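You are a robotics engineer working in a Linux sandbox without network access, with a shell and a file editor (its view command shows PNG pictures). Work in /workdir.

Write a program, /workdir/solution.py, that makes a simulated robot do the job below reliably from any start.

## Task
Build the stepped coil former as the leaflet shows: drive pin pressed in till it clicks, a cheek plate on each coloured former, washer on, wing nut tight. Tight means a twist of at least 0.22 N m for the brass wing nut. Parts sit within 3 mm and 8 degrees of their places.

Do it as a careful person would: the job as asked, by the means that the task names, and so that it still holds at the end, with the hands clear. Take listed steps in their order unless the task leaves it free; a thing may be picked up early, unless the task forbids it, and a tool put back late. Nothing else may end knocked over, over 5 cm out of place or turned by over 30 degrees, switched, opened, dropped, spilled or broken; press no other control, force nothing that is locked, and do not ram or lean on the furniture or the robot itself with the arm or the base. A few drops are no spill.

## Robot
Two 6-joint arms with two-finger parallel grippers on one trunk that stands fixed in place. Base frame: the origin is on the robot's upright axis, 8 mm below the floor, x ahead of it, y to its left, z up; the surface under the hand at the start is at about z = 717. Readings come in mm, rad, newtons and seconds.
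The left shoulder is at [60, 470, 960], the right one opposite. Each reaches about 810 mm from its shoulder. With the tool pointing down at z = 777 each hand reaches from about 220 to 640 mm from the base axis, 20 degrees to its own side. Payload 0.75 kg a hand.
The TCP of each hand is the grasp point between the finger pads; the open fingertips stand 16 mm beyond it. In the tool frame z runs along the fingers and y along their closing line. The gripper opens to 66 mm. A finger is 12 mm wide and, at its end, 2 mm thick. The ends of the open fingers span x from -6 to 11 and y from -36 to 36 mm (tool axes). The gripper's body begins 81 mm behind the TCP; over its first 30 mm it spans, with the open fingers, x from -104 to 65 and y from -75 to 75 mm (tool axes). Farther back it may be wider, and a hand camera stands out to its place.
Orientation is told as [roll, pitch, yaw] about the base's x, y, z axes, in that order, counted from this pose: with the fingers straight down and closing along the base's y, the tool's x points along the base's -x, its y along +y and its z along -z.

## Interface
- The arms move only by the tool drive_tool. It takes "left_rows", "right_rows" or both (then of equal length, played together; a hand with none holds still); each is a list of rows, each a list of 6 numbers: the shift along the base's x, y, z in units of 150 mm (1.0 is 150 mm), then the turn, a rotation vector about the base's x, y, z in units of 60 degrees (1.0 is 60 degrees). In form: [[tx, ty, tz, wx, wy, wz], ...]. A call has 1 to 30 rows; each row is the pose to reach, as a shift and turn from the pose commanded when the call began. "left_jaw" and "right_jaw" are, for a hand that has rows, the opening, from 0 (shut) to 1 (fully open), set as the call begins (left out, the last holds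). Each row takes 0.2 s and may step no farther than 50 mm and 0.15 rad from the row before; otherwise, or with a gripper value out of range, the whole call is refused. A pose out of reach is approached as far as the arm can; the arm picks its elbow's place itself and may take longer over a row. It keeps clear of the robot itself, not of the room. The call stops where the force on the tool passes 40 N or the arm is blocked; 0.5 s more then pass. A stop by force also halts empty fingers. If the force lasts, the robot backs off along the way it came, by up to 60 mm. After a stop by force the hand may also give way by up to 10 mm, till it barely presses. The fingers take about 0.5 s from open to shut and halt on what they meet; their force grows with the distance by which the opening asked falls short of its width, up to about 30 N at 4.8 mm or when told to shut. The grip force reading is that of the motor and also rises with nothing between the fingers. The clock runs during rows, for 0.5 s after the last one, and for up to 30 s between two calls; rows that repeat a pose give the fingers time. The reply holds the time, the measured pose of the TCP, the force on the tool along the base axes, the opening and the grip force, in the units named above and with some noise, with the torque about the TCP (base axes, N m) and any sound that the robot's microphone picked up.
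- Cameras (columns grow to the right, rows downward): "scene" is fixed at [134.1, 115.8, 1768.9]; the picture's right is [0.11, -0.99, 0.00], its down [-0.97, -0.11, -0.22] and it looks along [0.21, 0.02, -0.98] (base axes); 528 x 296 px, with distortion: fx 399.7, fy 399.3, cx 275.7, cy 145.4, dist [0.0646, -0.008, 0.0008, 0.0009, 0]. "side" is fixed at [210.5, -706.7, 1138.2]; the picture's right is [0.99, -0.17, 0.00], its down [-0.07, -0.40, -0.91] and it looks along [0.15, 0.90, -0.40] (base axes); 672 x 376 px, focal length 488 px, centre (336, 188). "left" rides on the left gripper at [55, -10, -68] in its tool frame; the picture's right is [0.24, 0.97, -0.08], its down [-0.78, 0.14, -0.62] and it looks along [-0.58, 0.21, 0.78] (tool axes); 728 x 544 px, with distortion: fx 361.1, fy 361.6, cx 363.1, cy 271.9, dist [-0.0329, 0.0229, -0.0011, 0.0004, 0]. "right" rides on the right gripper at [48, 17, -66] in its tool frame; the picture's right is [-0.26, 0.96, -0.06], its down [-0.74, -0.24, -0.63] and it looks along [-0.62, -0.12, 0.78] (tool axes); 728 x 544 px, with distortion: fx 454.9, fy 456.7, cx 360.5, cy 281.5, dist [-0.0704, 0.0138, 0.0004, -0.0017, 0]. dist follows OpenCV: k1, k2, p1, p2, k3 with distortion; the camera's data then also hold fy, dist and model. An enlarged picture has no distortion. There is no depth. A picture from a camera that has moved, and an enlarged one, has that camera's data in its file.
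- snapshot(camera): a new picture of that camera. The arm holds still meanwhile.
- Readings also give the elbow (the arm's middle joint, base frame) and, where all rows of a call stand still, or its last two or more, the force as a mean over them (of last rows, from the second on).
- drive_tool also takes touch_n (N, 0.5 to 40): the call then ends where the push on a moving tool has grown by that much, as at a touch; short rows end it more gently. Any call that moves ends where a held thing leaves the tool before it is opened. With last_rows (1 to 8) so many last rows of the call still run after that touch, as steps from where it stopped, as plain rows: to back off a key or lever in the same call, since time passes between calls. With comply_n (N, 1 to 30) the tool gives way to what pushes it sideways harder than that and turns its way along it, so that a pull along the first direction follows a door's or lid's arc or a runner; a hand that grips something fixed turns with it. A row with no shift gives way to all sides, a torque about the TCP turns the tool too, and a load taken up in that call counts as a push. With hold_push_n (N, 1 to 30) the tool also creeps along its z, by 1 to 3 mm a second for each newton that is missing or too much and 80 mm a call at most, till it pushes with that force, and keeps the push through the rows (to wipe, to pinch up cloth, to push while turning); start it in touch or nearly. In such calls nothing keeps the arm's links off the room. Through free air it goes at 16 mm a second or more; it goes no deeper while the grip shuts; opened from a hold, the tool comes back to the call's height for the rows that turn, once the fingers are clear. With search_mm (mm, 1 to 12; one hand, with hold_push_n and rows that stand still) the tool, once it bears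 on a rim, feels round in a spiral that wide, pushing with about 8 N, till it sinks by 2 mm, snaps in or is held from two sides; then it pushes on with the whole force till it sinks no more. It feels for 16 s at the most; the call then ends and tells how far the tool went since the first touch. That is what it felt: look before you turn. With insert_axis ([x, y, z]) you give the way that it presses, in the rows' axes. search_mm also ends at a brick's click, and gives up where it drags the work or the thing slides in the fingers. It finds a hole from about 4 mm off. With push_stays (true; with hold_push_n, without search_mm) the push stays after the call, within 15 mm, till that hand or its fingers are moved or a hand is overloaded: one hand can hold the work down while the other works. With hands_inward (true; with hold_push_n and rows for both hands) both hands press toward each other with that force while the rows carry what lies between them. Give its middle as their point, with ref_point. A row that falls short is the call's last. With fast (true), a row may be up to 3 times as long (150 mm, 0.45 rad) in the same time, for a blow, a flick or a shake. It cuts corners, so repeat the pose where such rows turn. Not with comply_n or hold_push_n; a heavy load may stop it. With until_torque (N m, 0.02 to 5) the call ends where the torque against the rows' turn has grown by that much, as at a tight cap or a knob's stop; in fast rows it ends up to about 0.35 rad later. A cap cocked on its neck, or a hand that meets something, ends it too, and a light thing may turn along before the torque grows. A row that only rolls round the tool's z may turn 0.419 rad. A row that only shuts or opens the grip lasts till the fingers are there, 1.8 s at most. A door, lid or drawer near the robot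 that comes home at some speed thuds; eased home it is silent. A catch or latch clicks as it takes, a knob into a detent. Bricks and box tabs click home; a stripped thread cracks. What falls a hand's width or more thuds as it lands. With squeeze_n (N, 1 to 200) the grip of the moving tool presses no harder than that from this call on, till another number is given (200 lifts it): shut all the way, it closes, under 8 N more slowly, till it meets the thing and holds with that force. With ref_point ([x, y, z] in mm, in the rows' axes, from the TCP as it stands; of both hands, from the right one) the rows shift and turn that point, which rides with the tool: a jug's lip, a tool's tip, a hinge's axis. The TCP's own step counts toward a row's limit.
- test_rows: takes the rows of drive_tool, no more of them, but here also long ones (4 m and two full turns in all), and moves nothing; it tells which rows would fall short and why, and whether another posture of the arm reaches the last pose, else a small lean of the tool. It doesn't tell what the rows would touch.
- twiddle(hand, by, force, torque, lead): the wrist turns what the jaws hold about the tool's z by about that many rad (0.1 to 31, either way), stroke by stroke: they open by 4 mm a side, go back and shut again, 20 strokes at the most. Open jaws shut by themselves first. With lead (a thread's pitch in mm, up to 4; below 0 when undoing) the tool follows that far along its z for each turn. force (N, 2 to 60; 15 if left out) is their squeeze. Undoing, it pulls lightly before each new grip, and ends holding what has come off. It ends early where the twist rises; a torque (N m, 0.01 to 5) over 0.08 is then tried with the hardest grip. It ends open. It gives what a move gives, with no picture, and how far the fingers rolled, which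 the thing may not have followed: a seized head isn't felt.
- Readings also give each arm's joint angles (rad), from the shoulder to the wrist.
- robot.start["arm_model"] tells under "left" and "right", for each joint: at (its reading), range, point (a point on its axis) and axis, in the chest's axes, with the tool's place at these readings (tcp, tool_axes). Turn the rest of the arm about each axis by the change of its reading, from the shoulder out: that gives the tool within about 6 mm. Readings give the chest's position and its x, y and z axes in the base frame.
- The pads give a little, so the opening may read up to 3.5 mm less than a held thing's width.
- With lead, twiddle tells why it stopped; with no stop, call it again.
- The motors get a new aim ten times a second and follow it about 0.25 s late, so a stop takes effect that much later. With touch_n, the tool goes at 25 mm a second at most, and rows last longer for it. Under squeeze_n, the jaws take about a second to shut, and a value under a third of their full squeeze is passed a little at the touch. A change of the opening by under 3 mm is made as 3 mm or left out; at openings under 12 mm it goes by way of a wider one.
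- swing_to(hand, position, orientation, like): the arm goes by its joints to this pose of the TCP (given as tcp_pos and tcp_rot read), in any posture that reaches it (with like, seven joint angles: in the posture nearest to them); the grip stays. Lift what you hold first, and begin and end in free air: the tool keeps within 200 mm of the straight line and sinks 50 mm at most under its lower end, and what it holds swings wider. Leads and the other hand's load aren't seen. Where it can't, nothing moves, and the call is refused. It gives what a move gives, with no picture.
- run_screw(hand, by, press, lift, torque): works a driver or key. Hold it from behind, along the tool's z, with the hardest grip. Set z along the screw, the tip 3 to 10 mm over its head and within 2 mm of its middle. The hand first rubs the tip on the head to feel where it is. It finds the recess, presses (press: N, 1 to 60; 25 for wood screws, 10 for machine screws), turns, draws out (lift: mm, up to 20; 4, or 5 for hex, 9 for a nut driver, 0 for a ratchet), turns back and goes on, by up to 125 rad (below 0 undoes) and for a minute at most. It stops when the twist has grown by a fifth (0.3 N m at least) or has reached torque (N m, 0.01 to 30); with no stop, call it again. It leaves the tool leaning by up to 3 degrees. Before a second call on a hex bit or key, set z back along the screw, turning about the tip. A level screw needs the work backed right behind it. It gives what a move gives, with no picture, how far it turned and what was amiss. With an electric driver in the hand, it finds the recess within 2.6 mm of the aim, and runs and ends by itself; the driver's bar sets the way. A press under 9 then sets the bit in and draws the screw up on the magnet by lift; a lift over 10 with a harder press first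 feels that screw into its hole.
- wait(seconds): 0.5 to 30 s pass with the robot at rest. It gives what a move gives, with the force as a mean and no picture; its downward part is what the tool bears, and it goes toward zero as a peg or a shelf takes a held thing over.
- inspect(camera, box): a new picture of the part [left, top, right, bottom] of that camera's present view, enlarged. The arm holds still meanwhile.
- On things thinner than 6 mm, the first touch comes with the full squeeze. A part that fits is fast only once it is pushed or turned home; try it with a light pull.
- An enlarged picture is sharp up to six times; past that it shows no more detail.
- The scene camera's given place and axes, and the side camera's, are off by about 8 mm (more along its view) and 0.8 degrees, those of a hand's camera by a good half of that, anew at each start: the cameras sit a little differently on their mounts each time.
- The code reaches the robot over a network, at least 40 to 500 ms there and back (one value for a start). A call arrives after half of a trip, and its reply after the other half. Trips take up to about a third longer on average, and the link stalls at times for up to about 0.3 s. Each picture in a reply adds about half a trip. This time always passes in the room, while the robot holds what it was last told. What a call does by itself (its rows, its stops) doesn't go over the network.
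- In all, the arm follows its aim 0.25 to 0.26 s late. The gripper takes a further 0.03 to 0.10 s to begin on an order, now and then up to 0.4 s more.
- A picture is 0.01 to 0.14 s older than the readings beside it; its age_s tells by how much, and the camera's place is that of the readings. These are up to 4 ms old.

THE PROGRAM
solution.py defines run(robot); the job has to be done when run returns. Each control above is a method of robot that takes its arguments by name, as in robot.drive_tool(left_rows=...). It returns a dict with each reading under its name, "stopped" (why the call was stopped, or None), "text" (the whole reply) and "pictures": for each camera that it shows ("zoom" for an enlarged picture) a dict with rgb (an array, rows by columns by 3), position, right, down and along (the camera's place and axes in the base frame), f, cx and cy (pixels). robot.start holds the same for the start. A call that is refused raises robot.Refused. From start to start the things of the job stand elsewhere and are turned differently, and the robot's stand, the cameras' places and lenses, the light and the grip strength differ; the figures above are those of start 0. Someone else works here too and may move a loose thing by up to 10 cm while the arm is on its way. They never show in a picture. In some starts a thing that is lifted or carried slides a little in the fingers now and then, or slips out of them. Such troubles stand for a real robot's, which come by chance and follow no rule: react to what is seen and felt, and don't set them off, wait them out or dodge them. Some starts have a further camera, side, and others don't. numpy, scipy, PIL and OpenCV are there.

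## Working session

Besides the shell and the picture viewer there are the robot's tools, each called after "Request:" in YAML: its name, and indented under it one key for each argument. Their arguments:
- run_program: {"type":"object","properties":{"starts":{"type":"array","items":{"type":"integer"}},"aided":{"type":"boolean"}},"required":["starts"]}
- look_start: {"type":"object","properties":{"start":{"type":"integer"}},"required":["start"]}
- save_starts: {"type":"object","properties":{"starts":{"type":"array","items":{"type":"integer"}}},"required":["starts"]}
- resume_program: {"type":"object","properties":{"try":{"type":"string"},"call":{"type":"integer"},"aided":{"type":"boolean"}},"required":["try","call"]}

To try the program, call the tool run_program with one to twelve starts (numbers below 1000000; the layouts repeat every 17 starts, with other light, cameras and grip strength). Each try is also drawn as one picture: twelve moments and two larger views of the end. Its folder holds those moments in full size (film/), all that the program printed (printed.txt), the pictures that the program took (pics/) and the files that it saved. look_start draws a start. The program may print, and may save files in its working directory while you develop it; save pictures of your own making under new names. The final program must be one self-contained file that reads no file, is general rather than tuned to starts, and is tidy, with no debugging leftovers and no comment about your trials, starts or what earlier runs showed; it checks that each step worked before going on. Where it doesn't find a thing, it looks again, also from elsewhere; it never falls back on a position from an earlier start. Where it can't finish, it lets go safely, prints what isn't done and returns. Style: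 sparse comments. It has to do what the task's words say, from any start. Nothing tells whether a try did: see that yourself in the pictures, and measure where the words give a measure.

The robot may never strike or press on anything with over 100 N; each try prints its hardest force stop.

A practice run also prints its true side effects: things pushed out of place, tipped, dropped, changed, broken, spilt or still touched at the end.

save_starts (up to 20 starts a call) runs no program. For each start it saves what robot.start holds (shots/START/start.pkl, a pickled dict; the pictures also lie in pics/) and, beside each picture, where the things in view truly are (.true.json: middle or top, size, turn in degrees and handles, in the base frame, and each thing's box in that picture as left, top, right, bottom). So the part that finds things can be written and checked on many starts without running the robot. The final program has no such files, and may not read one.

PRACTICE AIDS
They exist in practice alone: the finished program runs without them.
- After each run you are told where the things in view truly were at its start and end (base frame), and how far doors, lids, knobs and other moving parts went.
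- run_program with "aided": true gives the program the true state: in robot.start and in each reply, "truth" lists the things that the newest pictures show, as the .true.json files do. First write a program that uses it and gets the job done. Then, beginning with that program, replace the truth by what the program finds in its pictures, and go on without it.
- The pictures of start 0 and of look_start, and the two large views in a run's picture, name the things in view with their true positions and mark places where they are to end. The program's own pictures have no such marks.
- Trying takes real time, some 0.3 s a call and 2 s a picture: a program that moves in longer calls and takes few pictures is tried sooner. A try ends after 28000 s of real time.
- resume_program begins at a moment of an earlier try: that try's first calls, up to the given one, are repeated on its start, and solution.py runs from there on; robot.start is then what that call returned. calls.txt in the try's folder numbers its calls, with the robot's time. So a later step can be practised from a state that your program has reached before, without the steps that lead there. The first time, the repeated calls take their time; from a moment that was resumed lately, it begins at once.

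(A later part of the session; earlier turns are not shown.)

View /workdir/runs/031_start0/film.png

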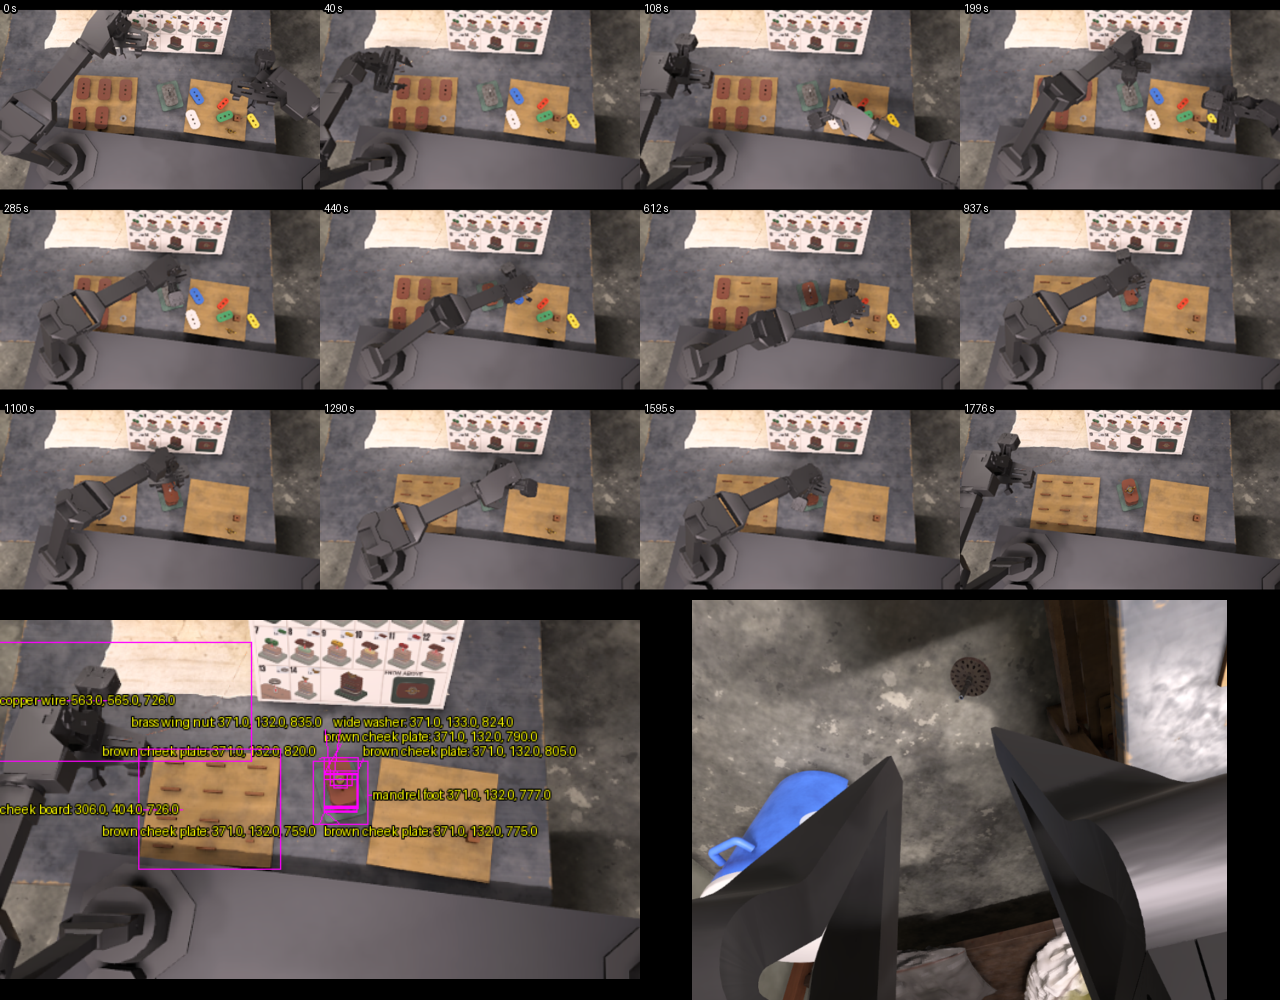

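```bash
cd /workdir && wc -l src/*.py dev/*.py && cat src/p1.py src/p2.py
```

```text
   219 src/p1.py
   192 src/p2.py
   300 src/p3.py
   259 src/p4.py
   220 src/p5.py
   382 src/p6.py
    45 dev/base.py
     8 dev/build.py
    44 dev/dry.py
     9 dev/e1.py
    13 dev/e10.py
    33 dev/e11.py
    19 dev/e2.py
    17 dev/e3.py
    22 dev/e4.py
    25 dev/e5.py
    12 dev/e6.py
    29 dev/e7.py
    31 dev/e8.py
    14 dev/e9.py
     5 dev/ed.py
     3 dev/full.py
    51 dev/head.py
    26 dev/kin0.py
    48 dev/lib.py
    14 dev/mont.py
    14 dev/plot.py
    17 dev/q.py
     7 dev/sh.py
     6 dev/showrec.py
    11 dev/t1.py
    37 dev/t2.py
    19 dev/t3.py
    15 dev/t4.py
    12 dev/t5.py
    44 dev/t6.py
    12 dev/t7.py
    39 dev/t8.py
    32 dev/t9.py
    21 dev/u1.py
    29 dev/u10.py
     4 dev/u11.py
    48 dev/u2.py
    23 dev/u3.py
    23 dev/u4.py
    21 dev/u5.py
    16 dev/u6.py
     5 dev/u7.py
    15 dev/u8.py
    42 dev/u9.py
   136 dev/vis0.py
    21 dev/w1.py
     9 dev/w2.py
    15 dev/w3.py
    16 dev/w4.py
    25 dev/w5.py
    11 dev/w6.py
  2785 total
"""Builds the stepped coil former: drive pin, formers and cheek plates, washer, wing nut.

Lengths are in mm and poses are 4x4 matrices. Things are located by fitting their edges in the
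hand cameras' pictures; the same fits calibrate the arms, whose readings are some degrees off.
"""
from collections import namedtuple
from contextlib import suppress
from copy import copy
from functools import lru_cache
from itertools import product

import cv2
import numpy as np
from numpy.linalg import inv, norm
from scipy.spatial.transform import Rotation

PI = np.pi
UP = np.array([0.0, 0.0, 1.0])
DOWNWARD = np.diag([-1.0, 1.0, -1.0, 1.0])
OPEN = 66.0
TIP = 16.1
PAD_X = 3.2

# Nominal length, width, corner radius and height; all things share one measured scale.
SIZES = {
    'white': (88, 46, 19.3, 12), 'blue': (81, 41, 17.2, 12), 'green': (74, 36, 15.1, 12),
    'yellow': (67, 31, 13.0, 12), 'red': (60, 26, 10.9, 12), 'cheek': (100, 56, 16, 4),
    'washer': (30, 30, 15, 3), 'nut': (50, 21, 10, 12), 'pin': (6, 6, 3, 94),
    'block': (26, 26, 3, 22), 'mandrel': (130, 100, 12, 30),
}
FORMERS = ('white', 'blue', 'green', 'yellow', 'red')
NAMES = {**{kind: kind + ' former' for kind in FORMERS}, 'cheek': 'cheek plate', 'washer': 'washer',
         'nut': 'wing nut', 'pin': 'drive pin', 'mandrel': 'mandrel'}
WING = ((8.9, 1.1), (16.1, 10.2), (22.2, 10.2), (24.7, 2.9), (20.4, -4.6), (11, -9.9))
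PIN_X, PIN_TOP, POST_TOP = 20.0, 80.0, 95.7


# ---------------------------------------------------------------- poses

def unit(v):
    v = np.asarray(v, float)
    return v / (norm(v, axis=-1, keepdims=True) + 1e-12)


def shift(x=0.0, y=0.0, z=0.0):
    T = np.eye(4)
    T[:3, 3] = x, y, z
    return T


def turn(x=0.0, y=0.0, z=0.0):
    T = np.eye(4)
    T[:3, :3] = cv2.Rodrigues(np.array([x, y, z], float))[0]
    return T


def exp6(d):
    return shift(*d[:3]) @ turn(*d[3:])


def log6(T):
    return np.r_[T[:3, 3], Rotation.from_matrix(T[:3, :3]).as_rotvec()]


def at(T):
    return T[:3, 3].copy()


def carry(T, points):
    return np.asarray(points, float) @ T[:3, :3].T + T[:3, 3]


def gap6(A, B):
    """Shift and turn from pose B to pose A, along the base axes."""
    return np.r_[at(A) - at(B), log6(A @ inv(B))[3:]]


def heading(T):
    return np.arctan2(T[1, 0], T[0, 0])


def lean(T):
    return np.arccos(min(abs(T[2, 2]), 1.0))


def level(T):
    return shift(*at(T)) @ turn(z=heading(T))


def wrap(angle, period=2 * PI):
    return (angle + period / 2) % period - period / 2


def apart(A, B):
    return norm(A[:2, 3] - B[:2, 3])


def facing_like(T, other):
    return T if abs(wrap(heading(T) - heading(other))) < PI / 2 else T @ turn(z=PI)


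# ---------------------------------------------------------------- shapes

# A row of lines: point, tangent, wall, tube radius. A lower edge's wall is the outward normal of
# the side above it times its height. A row of solids: x, length, width, corner, bottom, top.
Shape = namedtuple('Shape', 'lines solids')


def edges(points, tangents, wall=(0, 0, 0), tube=0.0):
    columns = (points, tangents, wall, [tube])
    return np.hstack([np.broadcast_to(c, (len(points), np.shape(c)[-1])) for c in columns])


def line(p, q, n, **more):
    p, q = np.array(p, float), np.array(q, float)
    return edges(p + np.outer((np.arange(n) + 0.5) / n, q - p), unit(q - p), **more)


def ring(r, z, x=0.0, n=24, wall=0.0):
    a = (np.arange(n) + 0.5) * 2 * PI / n
    out = np.c_[np.cos(a), np.sin(a), 0 * a]
    return edges(r * out + [x, 0, z], np.cross(UP, out), wall * out)


def rod(r, bottom, top, x=0.0, n=12):
    return np.vstack([line((x, 0, bottom), (x, 0, top), n, tube=t) for t in (r, -r)])


def outline(length, width, r, z, wall=0.0):
    corners = []
    for k, (sx, sy) in enumerate([(1, 1), (-1, 1), (-1, -1), (1, -1)]):
        a = (k + np.arange(5) / 4) * PI / 2
        x, y = sx * (length / 2 - r) + r * np.cos(a), sy * (width / 2 - r) + r * np.sin(a)
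        corners += list(np.c_[x, y, 0 * a + z])
    return np.vstack([line(p, q, int(np.clip(norm(q - p) / 3.5, 2, 14)), wall=wall * np.cross(unit(q - p), UP))
                      for p, q in zip(corners, corners[1:] + corners[:1])])


def plate(kind, z=0.0):
    length, width, r, height = SIZES[kind]
    if kind == 'washer':
        lines = [ring(r, z, n=48), ring(r, z - height, wall=height), ring(5.5, z, n=32)]
    else:
        lines = [outline(length, width, r, z), outline(length, width, r, z - height, height)[::2],
                 ring(5.3, z), ring(3.3, z, PIN_X, 16), ring(3.3, z, -PIN_X, 16)]
    return lines, [(0, length, width, r, z - height, z)]


def wing_nut():
    lines = [ring(9, 0, n=40), ring(5.3, 0, n=32), ring(10.55, -12, n=32, wall=24)]
    for sx, sy in product((1, -1), repeat=2):
        rim = np.array([(x * sx, 1.6 * sy, z) for x, z in WING])
        lines += [line(rim[0], rim[1], 8), line(rim[1], rim[2], 6)]
        lines += [line(p, q, 5, wall=(0, 10 * sy, 0)) for p, q in zip(rim[2:], rim[3:])]
    return lines, [(0, 18, 18, 9, -12, 0)]


def mandrel(stack):
    lines = [outline(100, 58, 16, 0), outline(100, 58, 16, -14, 14)[::2], outline(129, 99, 11.6, -15.5)[::2],
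             ring(3.93, POST_TOP, n=32)]
    solids = [(0, 100, 58, 16, -14, 0), (0, 10, 10, 5, 0, POST_TOP)]
    z = 0
    for kind in stack[1:]:
        z += SIZES[kind][3]
        more = plate(kind, z)
        lines, solids = lines + more[0], solids + more[1]
    lines.append(rod(5, z + 3, POST_TOP - 2))
    if stack:
        solids.append((PIN_X, 6, 6, 3, 0, PIN_TOP))
    else:
        lines.append(ring(3.05, 0, x=PIN_X))
    return lines, solids


@lru_cache(maxsize=None)
def shape(kind, scale, stack=()):
    """The edges of a thing, about the middle of its top face (of the mandrel: of its foot's)."""
    if kind == 'mandrel':
        lines, solids = mandrel(stack)
    elif kind == 'nut':
        lines, solids = wing_nut()
    elif kind == 'block':
        lines, solids = [outline(26, 26, 3, 0), ring(3.2, 0)], [(0, 26, 26, 3, -22, 0)]
    elif kind == 'pin':
        lines, solids = [rod(3, -92, -2, n=30), ring(1.9, 0, n=20)], [(0, 6, 6, 3, -94, 0)]
    else:
        lines, solids = plate(kind)
    return Shape(np.vstack(lines) * np.r_[[scale] * 3, [1] * 6, scale], np.array(solids) * scale)


def finger_corners(opening, side, height):
    inner, outer = opening / 2 + 0.094 * height, opening / 2 + 1.68 + 0.435 * height
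    back, front = -1.6 - 0.347 * height, 8.44 + 0.202 * height
    return np.array([(x, side * y, TIP - height) for x in (back, front) for y in (inner, outer)])


def fingers(opening):
    lines = []
    for side in (1, -1):
        tip, low, high = (finger_corners(opening, side, h) for h in (0, 22, 30))
        lines += [line(tip[0], tip[2], 8), line(tip[0], high[0], 16), line(tip[3], low[3], 16)]
    return Shape(np.vstack(lines), [])


def outside(points, length, width, r):
    """Distance of points from a rounded rectangle, negative within it."""
    d = np.abs(points[..., :2]) - [length / 2 - r, width / 2 - r]
    return norm(np.maximum(d, 0), axis=-1) + np.minimum(d.max(-1), 0) - r


def hidden(points, eye, solids):
    out = np.zeros(len(points), bool)
    slope = (eye - points) / np.maximum(eye[2] - points[:, 2:], 1)
    for x, length, width, r, bottom, top in solids:
        under = points[:, 2] < top - 0.5
        rise = np.linspace(np.maximum(bottom - points[under, 2], 0.4), top - points[under, 2], 12)
        ray = points[under] + rise[..., None] * slope[under] - [x, 0, 0]
        out[under] |= outside(ray, length, width, r).min(0) < -0.45
    return out


# ---------------------------------------------------------------- pictures

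Fit = namedtuple('Fit', 'pose quality shown info')
FREE = (30, 30, 30, 0.2, 0.2, 0.2)
FLAT = (3, 3, 3, 0.002, 0.002, 0.2)


class Picture:
    """An undistorted picture; cam is the best known pose of its camera."""

    def __init__(self, data):
        self.rgb = np.ascontiguousarray(data['rgb'], np.float32)
        self.light = cv2.GaussianBlur((self.rgb / 255) ** 2.2, (0, 0), 0.8)
        self.f, self.centre = data['f'], np.array([data['cx'], data['cy']]) - 0.5
        self.cam = shift(*data['position'])
        self.cam[:3, :3] = Rotation.from_matrix(np.c_[data['right'], data['down'], data['along']]).as_matrix()
        self.clear = np.pad(np.ones(np.array(self.rgb.shape[:2]) - 6, np.uint8), 3)
        self.arm = self.q = None

    def pixels(self, points):
        """Where points, given in the camera's frame, are shown."""
        return self.f * points[..., :2] / np.maximum(points[..., 2:], 1.0) + self.centre

    def sample(self, uv, image=None):
        uv = np.clip(uv, -9999, 9999).astype(np.float32)
        return cv2.remap(self.light if image is None else image, uv, None, cv2.INTER_LINEAR,
                         borderMode=cv2.BORDER_REPLICATE)

    def shows(self, uv):
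        k = np.clip(np.round(uv), 0, np.array(self.clear.shape[::-1]) - 1).astype(int)
        return self.clear[k[..., 1], k[..., 0]] > 0

    def cover(self, points):
        """Marks what the convex hull of these points, in the camera's frame, hides."""
        uv = self.pixels(points[points[:, 2] > 8])
        if len(uv) > 2:
            hull = cv2.convexHull(np.round(uv).astype(np.int32))
            cv2.fillConvexPoly(self.clear, hull, 0)
            cv2.polylines(self.clear, [hull], True, 0, int(self.f / 40))


def project(pic, lines, T):
    """Points, pixels and picture normals of edges at the pose T in the camera's frame."""
    points, tangents = carry(T, lines[:, :3]), lines[:, 3:6] @ T[:3, :3].T
    points = points + lines[:, 9:] * unit(np.cross(tangents, points))
    uv = pic.pixels(points)
    along = unit(pic.pixels(points + 0.1 * tangents) - uv)
    return points, uv, np.c_[along[:, 1], -along[:, 0]]


def visible(pic, model, T):
    """The edges that the picture can show, and their share of those that face the camera."""
    points, uv, _ = project(pic, model.lines, T)
    eye, own, walls = at(inv(T)), carry(inv(T), points), model.lines[:, 6:9]
    facing = (np.sum(walls * unit(eye - own), 1) * pic.f > 5 * points[:, 2]) | ~walls.any(1)
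    facing &= ~hidden(own, eye, model.solids)
    shown = facing & pic.shows(uv) & (points[:, 2] > 15)
    return model.lines[shown], shown.sum() / max(facing.sum(), 1)


def edge_peaks(pic, uv, normals, reach):
    """Offsets of the three strongest edges across each point, and how far each is trusted."""
    steps = np.arange(-reach - 2, reach + 2.1)
    along = np.c_[-normals[:, 1], normals[:, 0]][:, None]
    across = uv[:, None] + steps[None, :, None] * normals[:, None]
    strips = [pic.sample(across + k * along) for k in (-3, -1.5, 0, 1.5, 3)]
    profile = np.mean(strips, 0)
    slope = norm(profile[:, 2:] - profile[:, :-2], axis=2) / 2
    slope -= 0.08 * norm(strips[4] + strips[3] - strips[1] - strips[0], axis=2)[:, 1:-1]
    a, b, c = slope[:, :-2], slope[:, 1:-1], slope[:, 2:]
    gain = 116 * (profile[:, 2:-2].mean(2) + 0.004) ** -0.55
    power = np.where((b >= a) & (b > c) & pic.shows(across[:, 2:-2]), b * gain, 0)
    offset = steps[2:-2] + np.clip(0.5 * (a - c) / np.minimum(a - 2 * b + c, -1e-9), -0.5, 0.5)
    best = np.argsort(-power, 1)[:, :3]
    offset, power = np.take_along_axis(offset, best, 1), np.take_along_axis(power, best, 1)
    return offset, np.clip((power - 1.5) / 3, 0, 1) * (0.3 + 0.7 * power / (np.abs(power[:, :1]) + 1e-6))


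def fit(pics, model, guess, slack=FREE, reach=4.0):
    """Moves a shape onto the edges within reach; slack tells how far each of its axes may stray."""
    T, prior = guess.copy(), np.diag(np.array(slack, float) ** -2)
    for span in (reach, reach / 2, reach / 4, 0):
        targets, shown = [], 0
        for pic in pics:
            view = inv(pic.cam)
            lines, share = visible(pic, model, view @ T)
            if len(lines) > 8:
                points, uv, normals = project(pic, lines, view @ T)
                pixels = int(np.clip(span * pic.f / points[:, 2].mean(), 3, 60))
                targets.append((pic, view, lines, uv, normals, pixels, *edge_peaks(pic, uv, normals, pixels)))
                shown = max(shown, share)
        if not targets:
            return Fit(T, 0.0, 0.0, prior)
        for narrow in (2, 3, 4, 6):
            info, pull, hits = np.zeros((6, 6)), np.zeros(6), []
            for pic, view, lines, uv0, normals, pixels, offset, trust in targets:
                C, sigma = view @ T, max(pixels / narrow, 0.7)
                points, uv, _ = project(pic, lines, C)
                miss = offset - np.sum((uv - uv0) * normals, 1)[:, None]
                weight = trust / (1 + (miss / sigma) ** 2) ** 2
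                pick = np.arange(len(miss)), np.argmax(weight, 1)
                miss, weight = miss[pick], weight[pick]
                g = np.c_[normals, -np.sum(normals * points[:, :2], 1) / points[:, 2]] * pic.f / points[:, 2:]
                J = np.c_[g @ C[:3, :3], np.cross(points - at(C), g) @ C[:3, :3]]
                info += J.T @ (J * weight[:, None]) / sigma ** 2
                pull += J.T @ (weight * miss) / sigma ** 2
                hits.append((np.abs(miss) < 1.2) & (weight > 0.01))
            T = T @ exp6(np.linalg.solve(info + prior, pull - prior @ log6(inv(guess) @ T)))
    return Fit(T, np.concatenate(hits).mean(), shown, info)


def edge_maps(pic, xs, ys, z):
    """The picture laid on a level plane, as edge strengths in 12 directions."""
    points = carry(inv(pic.cam), np.stack([*np.meshgrid(xs, ys), np.full((len(ys), len(xs)), z)], -1))
    uv = pic.pixels(points)
    blur = 0.35 * pic.f * (xs[1] - xs[0]) / max(pic.cam[2, 3] - z, 50)
    image = pic.sample(uv, cv2.GaussianBlur(pic.rgb, (0, 0), max(blur, 0.6)))
    valid = cv2.erode((pic.shows(uv) & (points[..., 2] > 20)).astype(np.uint8), np.ones((3, 3)))
    gx, gy = cv2.Sobel(image, -1, 1, 0) / 8, cv2.Sobel(image, -1, 0, 1) / 8
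    xx, yy, xy = (gx * gx).sum(2), (gy * gy).sum(2), (gx * gy).sum(2)
    power, maps = valid * (xx + yy) / (xx + yy + 50), []
    for angle in np.arange(12) * PI / 6:
        match = 0.5 + 0.5 * ((xx - yy) * float(np.cos(angle)) + 2 * xy * float(np.sin(angle))) / (xx + yy + 1e-3)
        spread = cv2.dilate(power * np.square(match * match), np.ones((2, 2)))
        maps.append(cv2.GaussianBlur(spread, (0, 0), 0.7))
    return maps


def scan(pic, models, middle, half, step=2.0, count=3, period=PI):
    """For each shape, the level poses about middle at which its top edges fit the picture best."""
    pad = int(max(norm(m.lines[:, :2], axis=1).max() for m in models) / step) + 3
    n = int(half / step)
    grid = np.arange(-n - pad, n + pad + 1) * step
    xs, ys, size = grid + middle[0], grid + middle[1], 2 * n + 1
    maps, results = {}, []
    for model in models:
        lines = model.lines
        upper = (np.abs(lines[:, 5]) < 0.9) & ~lines[:, 6:9].any(1)
        lines = lines[upper & ~hidden(lines[:, :3], 1e5 * UP, model.solids)][::2]
        heights = 3 * np.round(lines[:, 2] / 3)
        for z in set(heights) - set(maps):
            maps[z] = edge_maps(pic, xs, ys, middle[2] + z)
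        turns = max(int(period * norm(lines[:, :2], axis=1).max() / (1.8 * step)), 1)
        best, best_yaw = np.zeros((2, size, size), np.float32)
        for yaw in np.arange(turns) * period / turns:
            cells = np.round(carry(turn(z=yaw), lines[:, :3])[:, :2] / step + 0.5).astype(int) + pad
            ways = np.round((np.arctan2(lines[:, 4], lines[:, 3]) + yaw) * 12 / PI + 6).astype(int) % 12
            score = np.zeros((size, size), np.float32)
            for (x, y), way, z in zip(cells, ways, heights):
                score += maps[z][way][y:y + size, x:x + size]
            best_yaw[score > best] = yaw
            np.maximum(best, score, out=best)
        found = []
        for _ in range(count):
            y, x = np.unravel_index(np.argmax(best), best.shape)
            if best[y, x] > 0.25 * len(lines):
                found.append(shift(xs[x + pad], ys[y + pad], middle[2]) @ turn(z=best_yaw[y, x]))
            cv2.circle(best, (int(x), int(y)), int(14 / step), 0, -1)
        results.append(found)
    return results


def scan_upright(pics, radius, length, middle, half, count=6):
    """Poses about middle, the height of its top, at which the pictures agree on a standing rod."""
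    grid = np.arange(-half, half + 0.1, 1.0)
    xs, ys = np.meshgrid(grid + middle[0], grid + middle[1])
    votes, voters = np.zeros((2, *xs.shape), np.float32)
    for pic in pics:
        view = inv(pic.cam)
        rows, columns = np.indices(pic.clear.shape)
        upright = unit(pic.f * view[:2, 2] - (np.dstack([columns, rows]) - pic.centre) * view[2, 2])
        across = np.float32(upright[..., ::-1] * [1, -1])
        soft = cv2.GaussianBlur(pic.rgb, (0, 0), 0.9)
        gx, gy = cv2.Sobel(soft, -1, 1, 0) / 8, cv2.Sobel(soft, -1, 0, 1) / 8
        power = np.sum((gx * across[..., :1] + gy * across[..., 1:]) ** 2, 2)
        other = np.sum(gx * gx + gy * gy, 2) - power
        strength = cv2.dilate(power / (power + 12 * other + 12), np.ones((3, 3)))
        for z in middle[2] - np.linspace(0.05, 0.95, 10) * length:
            points = carry(view, np.dstack([xs, ys, np.full_like(xs, z)]))
            uv = pic.pixels(points)
            side = pic.sample(uv, across) * radius * pic.f / np.maximum(points[..., 2:], 20)
            shown = pic.shows(uv) & (points[..., 2] > 20)
            votes += shown * np.sqrt(pic.sample(uv + side, strength) * pic.sample(uv - side, strength))
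            voters += shown
    score, found = votes / (voters + 8), []
    for _ in range(count):
        y, x = np.unravel_index(np.argmax(score), score.shape)
        found.append(shift(xs[y, x], ys[y, x], middle[2]))
        cv2.circle(score, (int(x), int(y)), 10, 0, -1)
    return found
```

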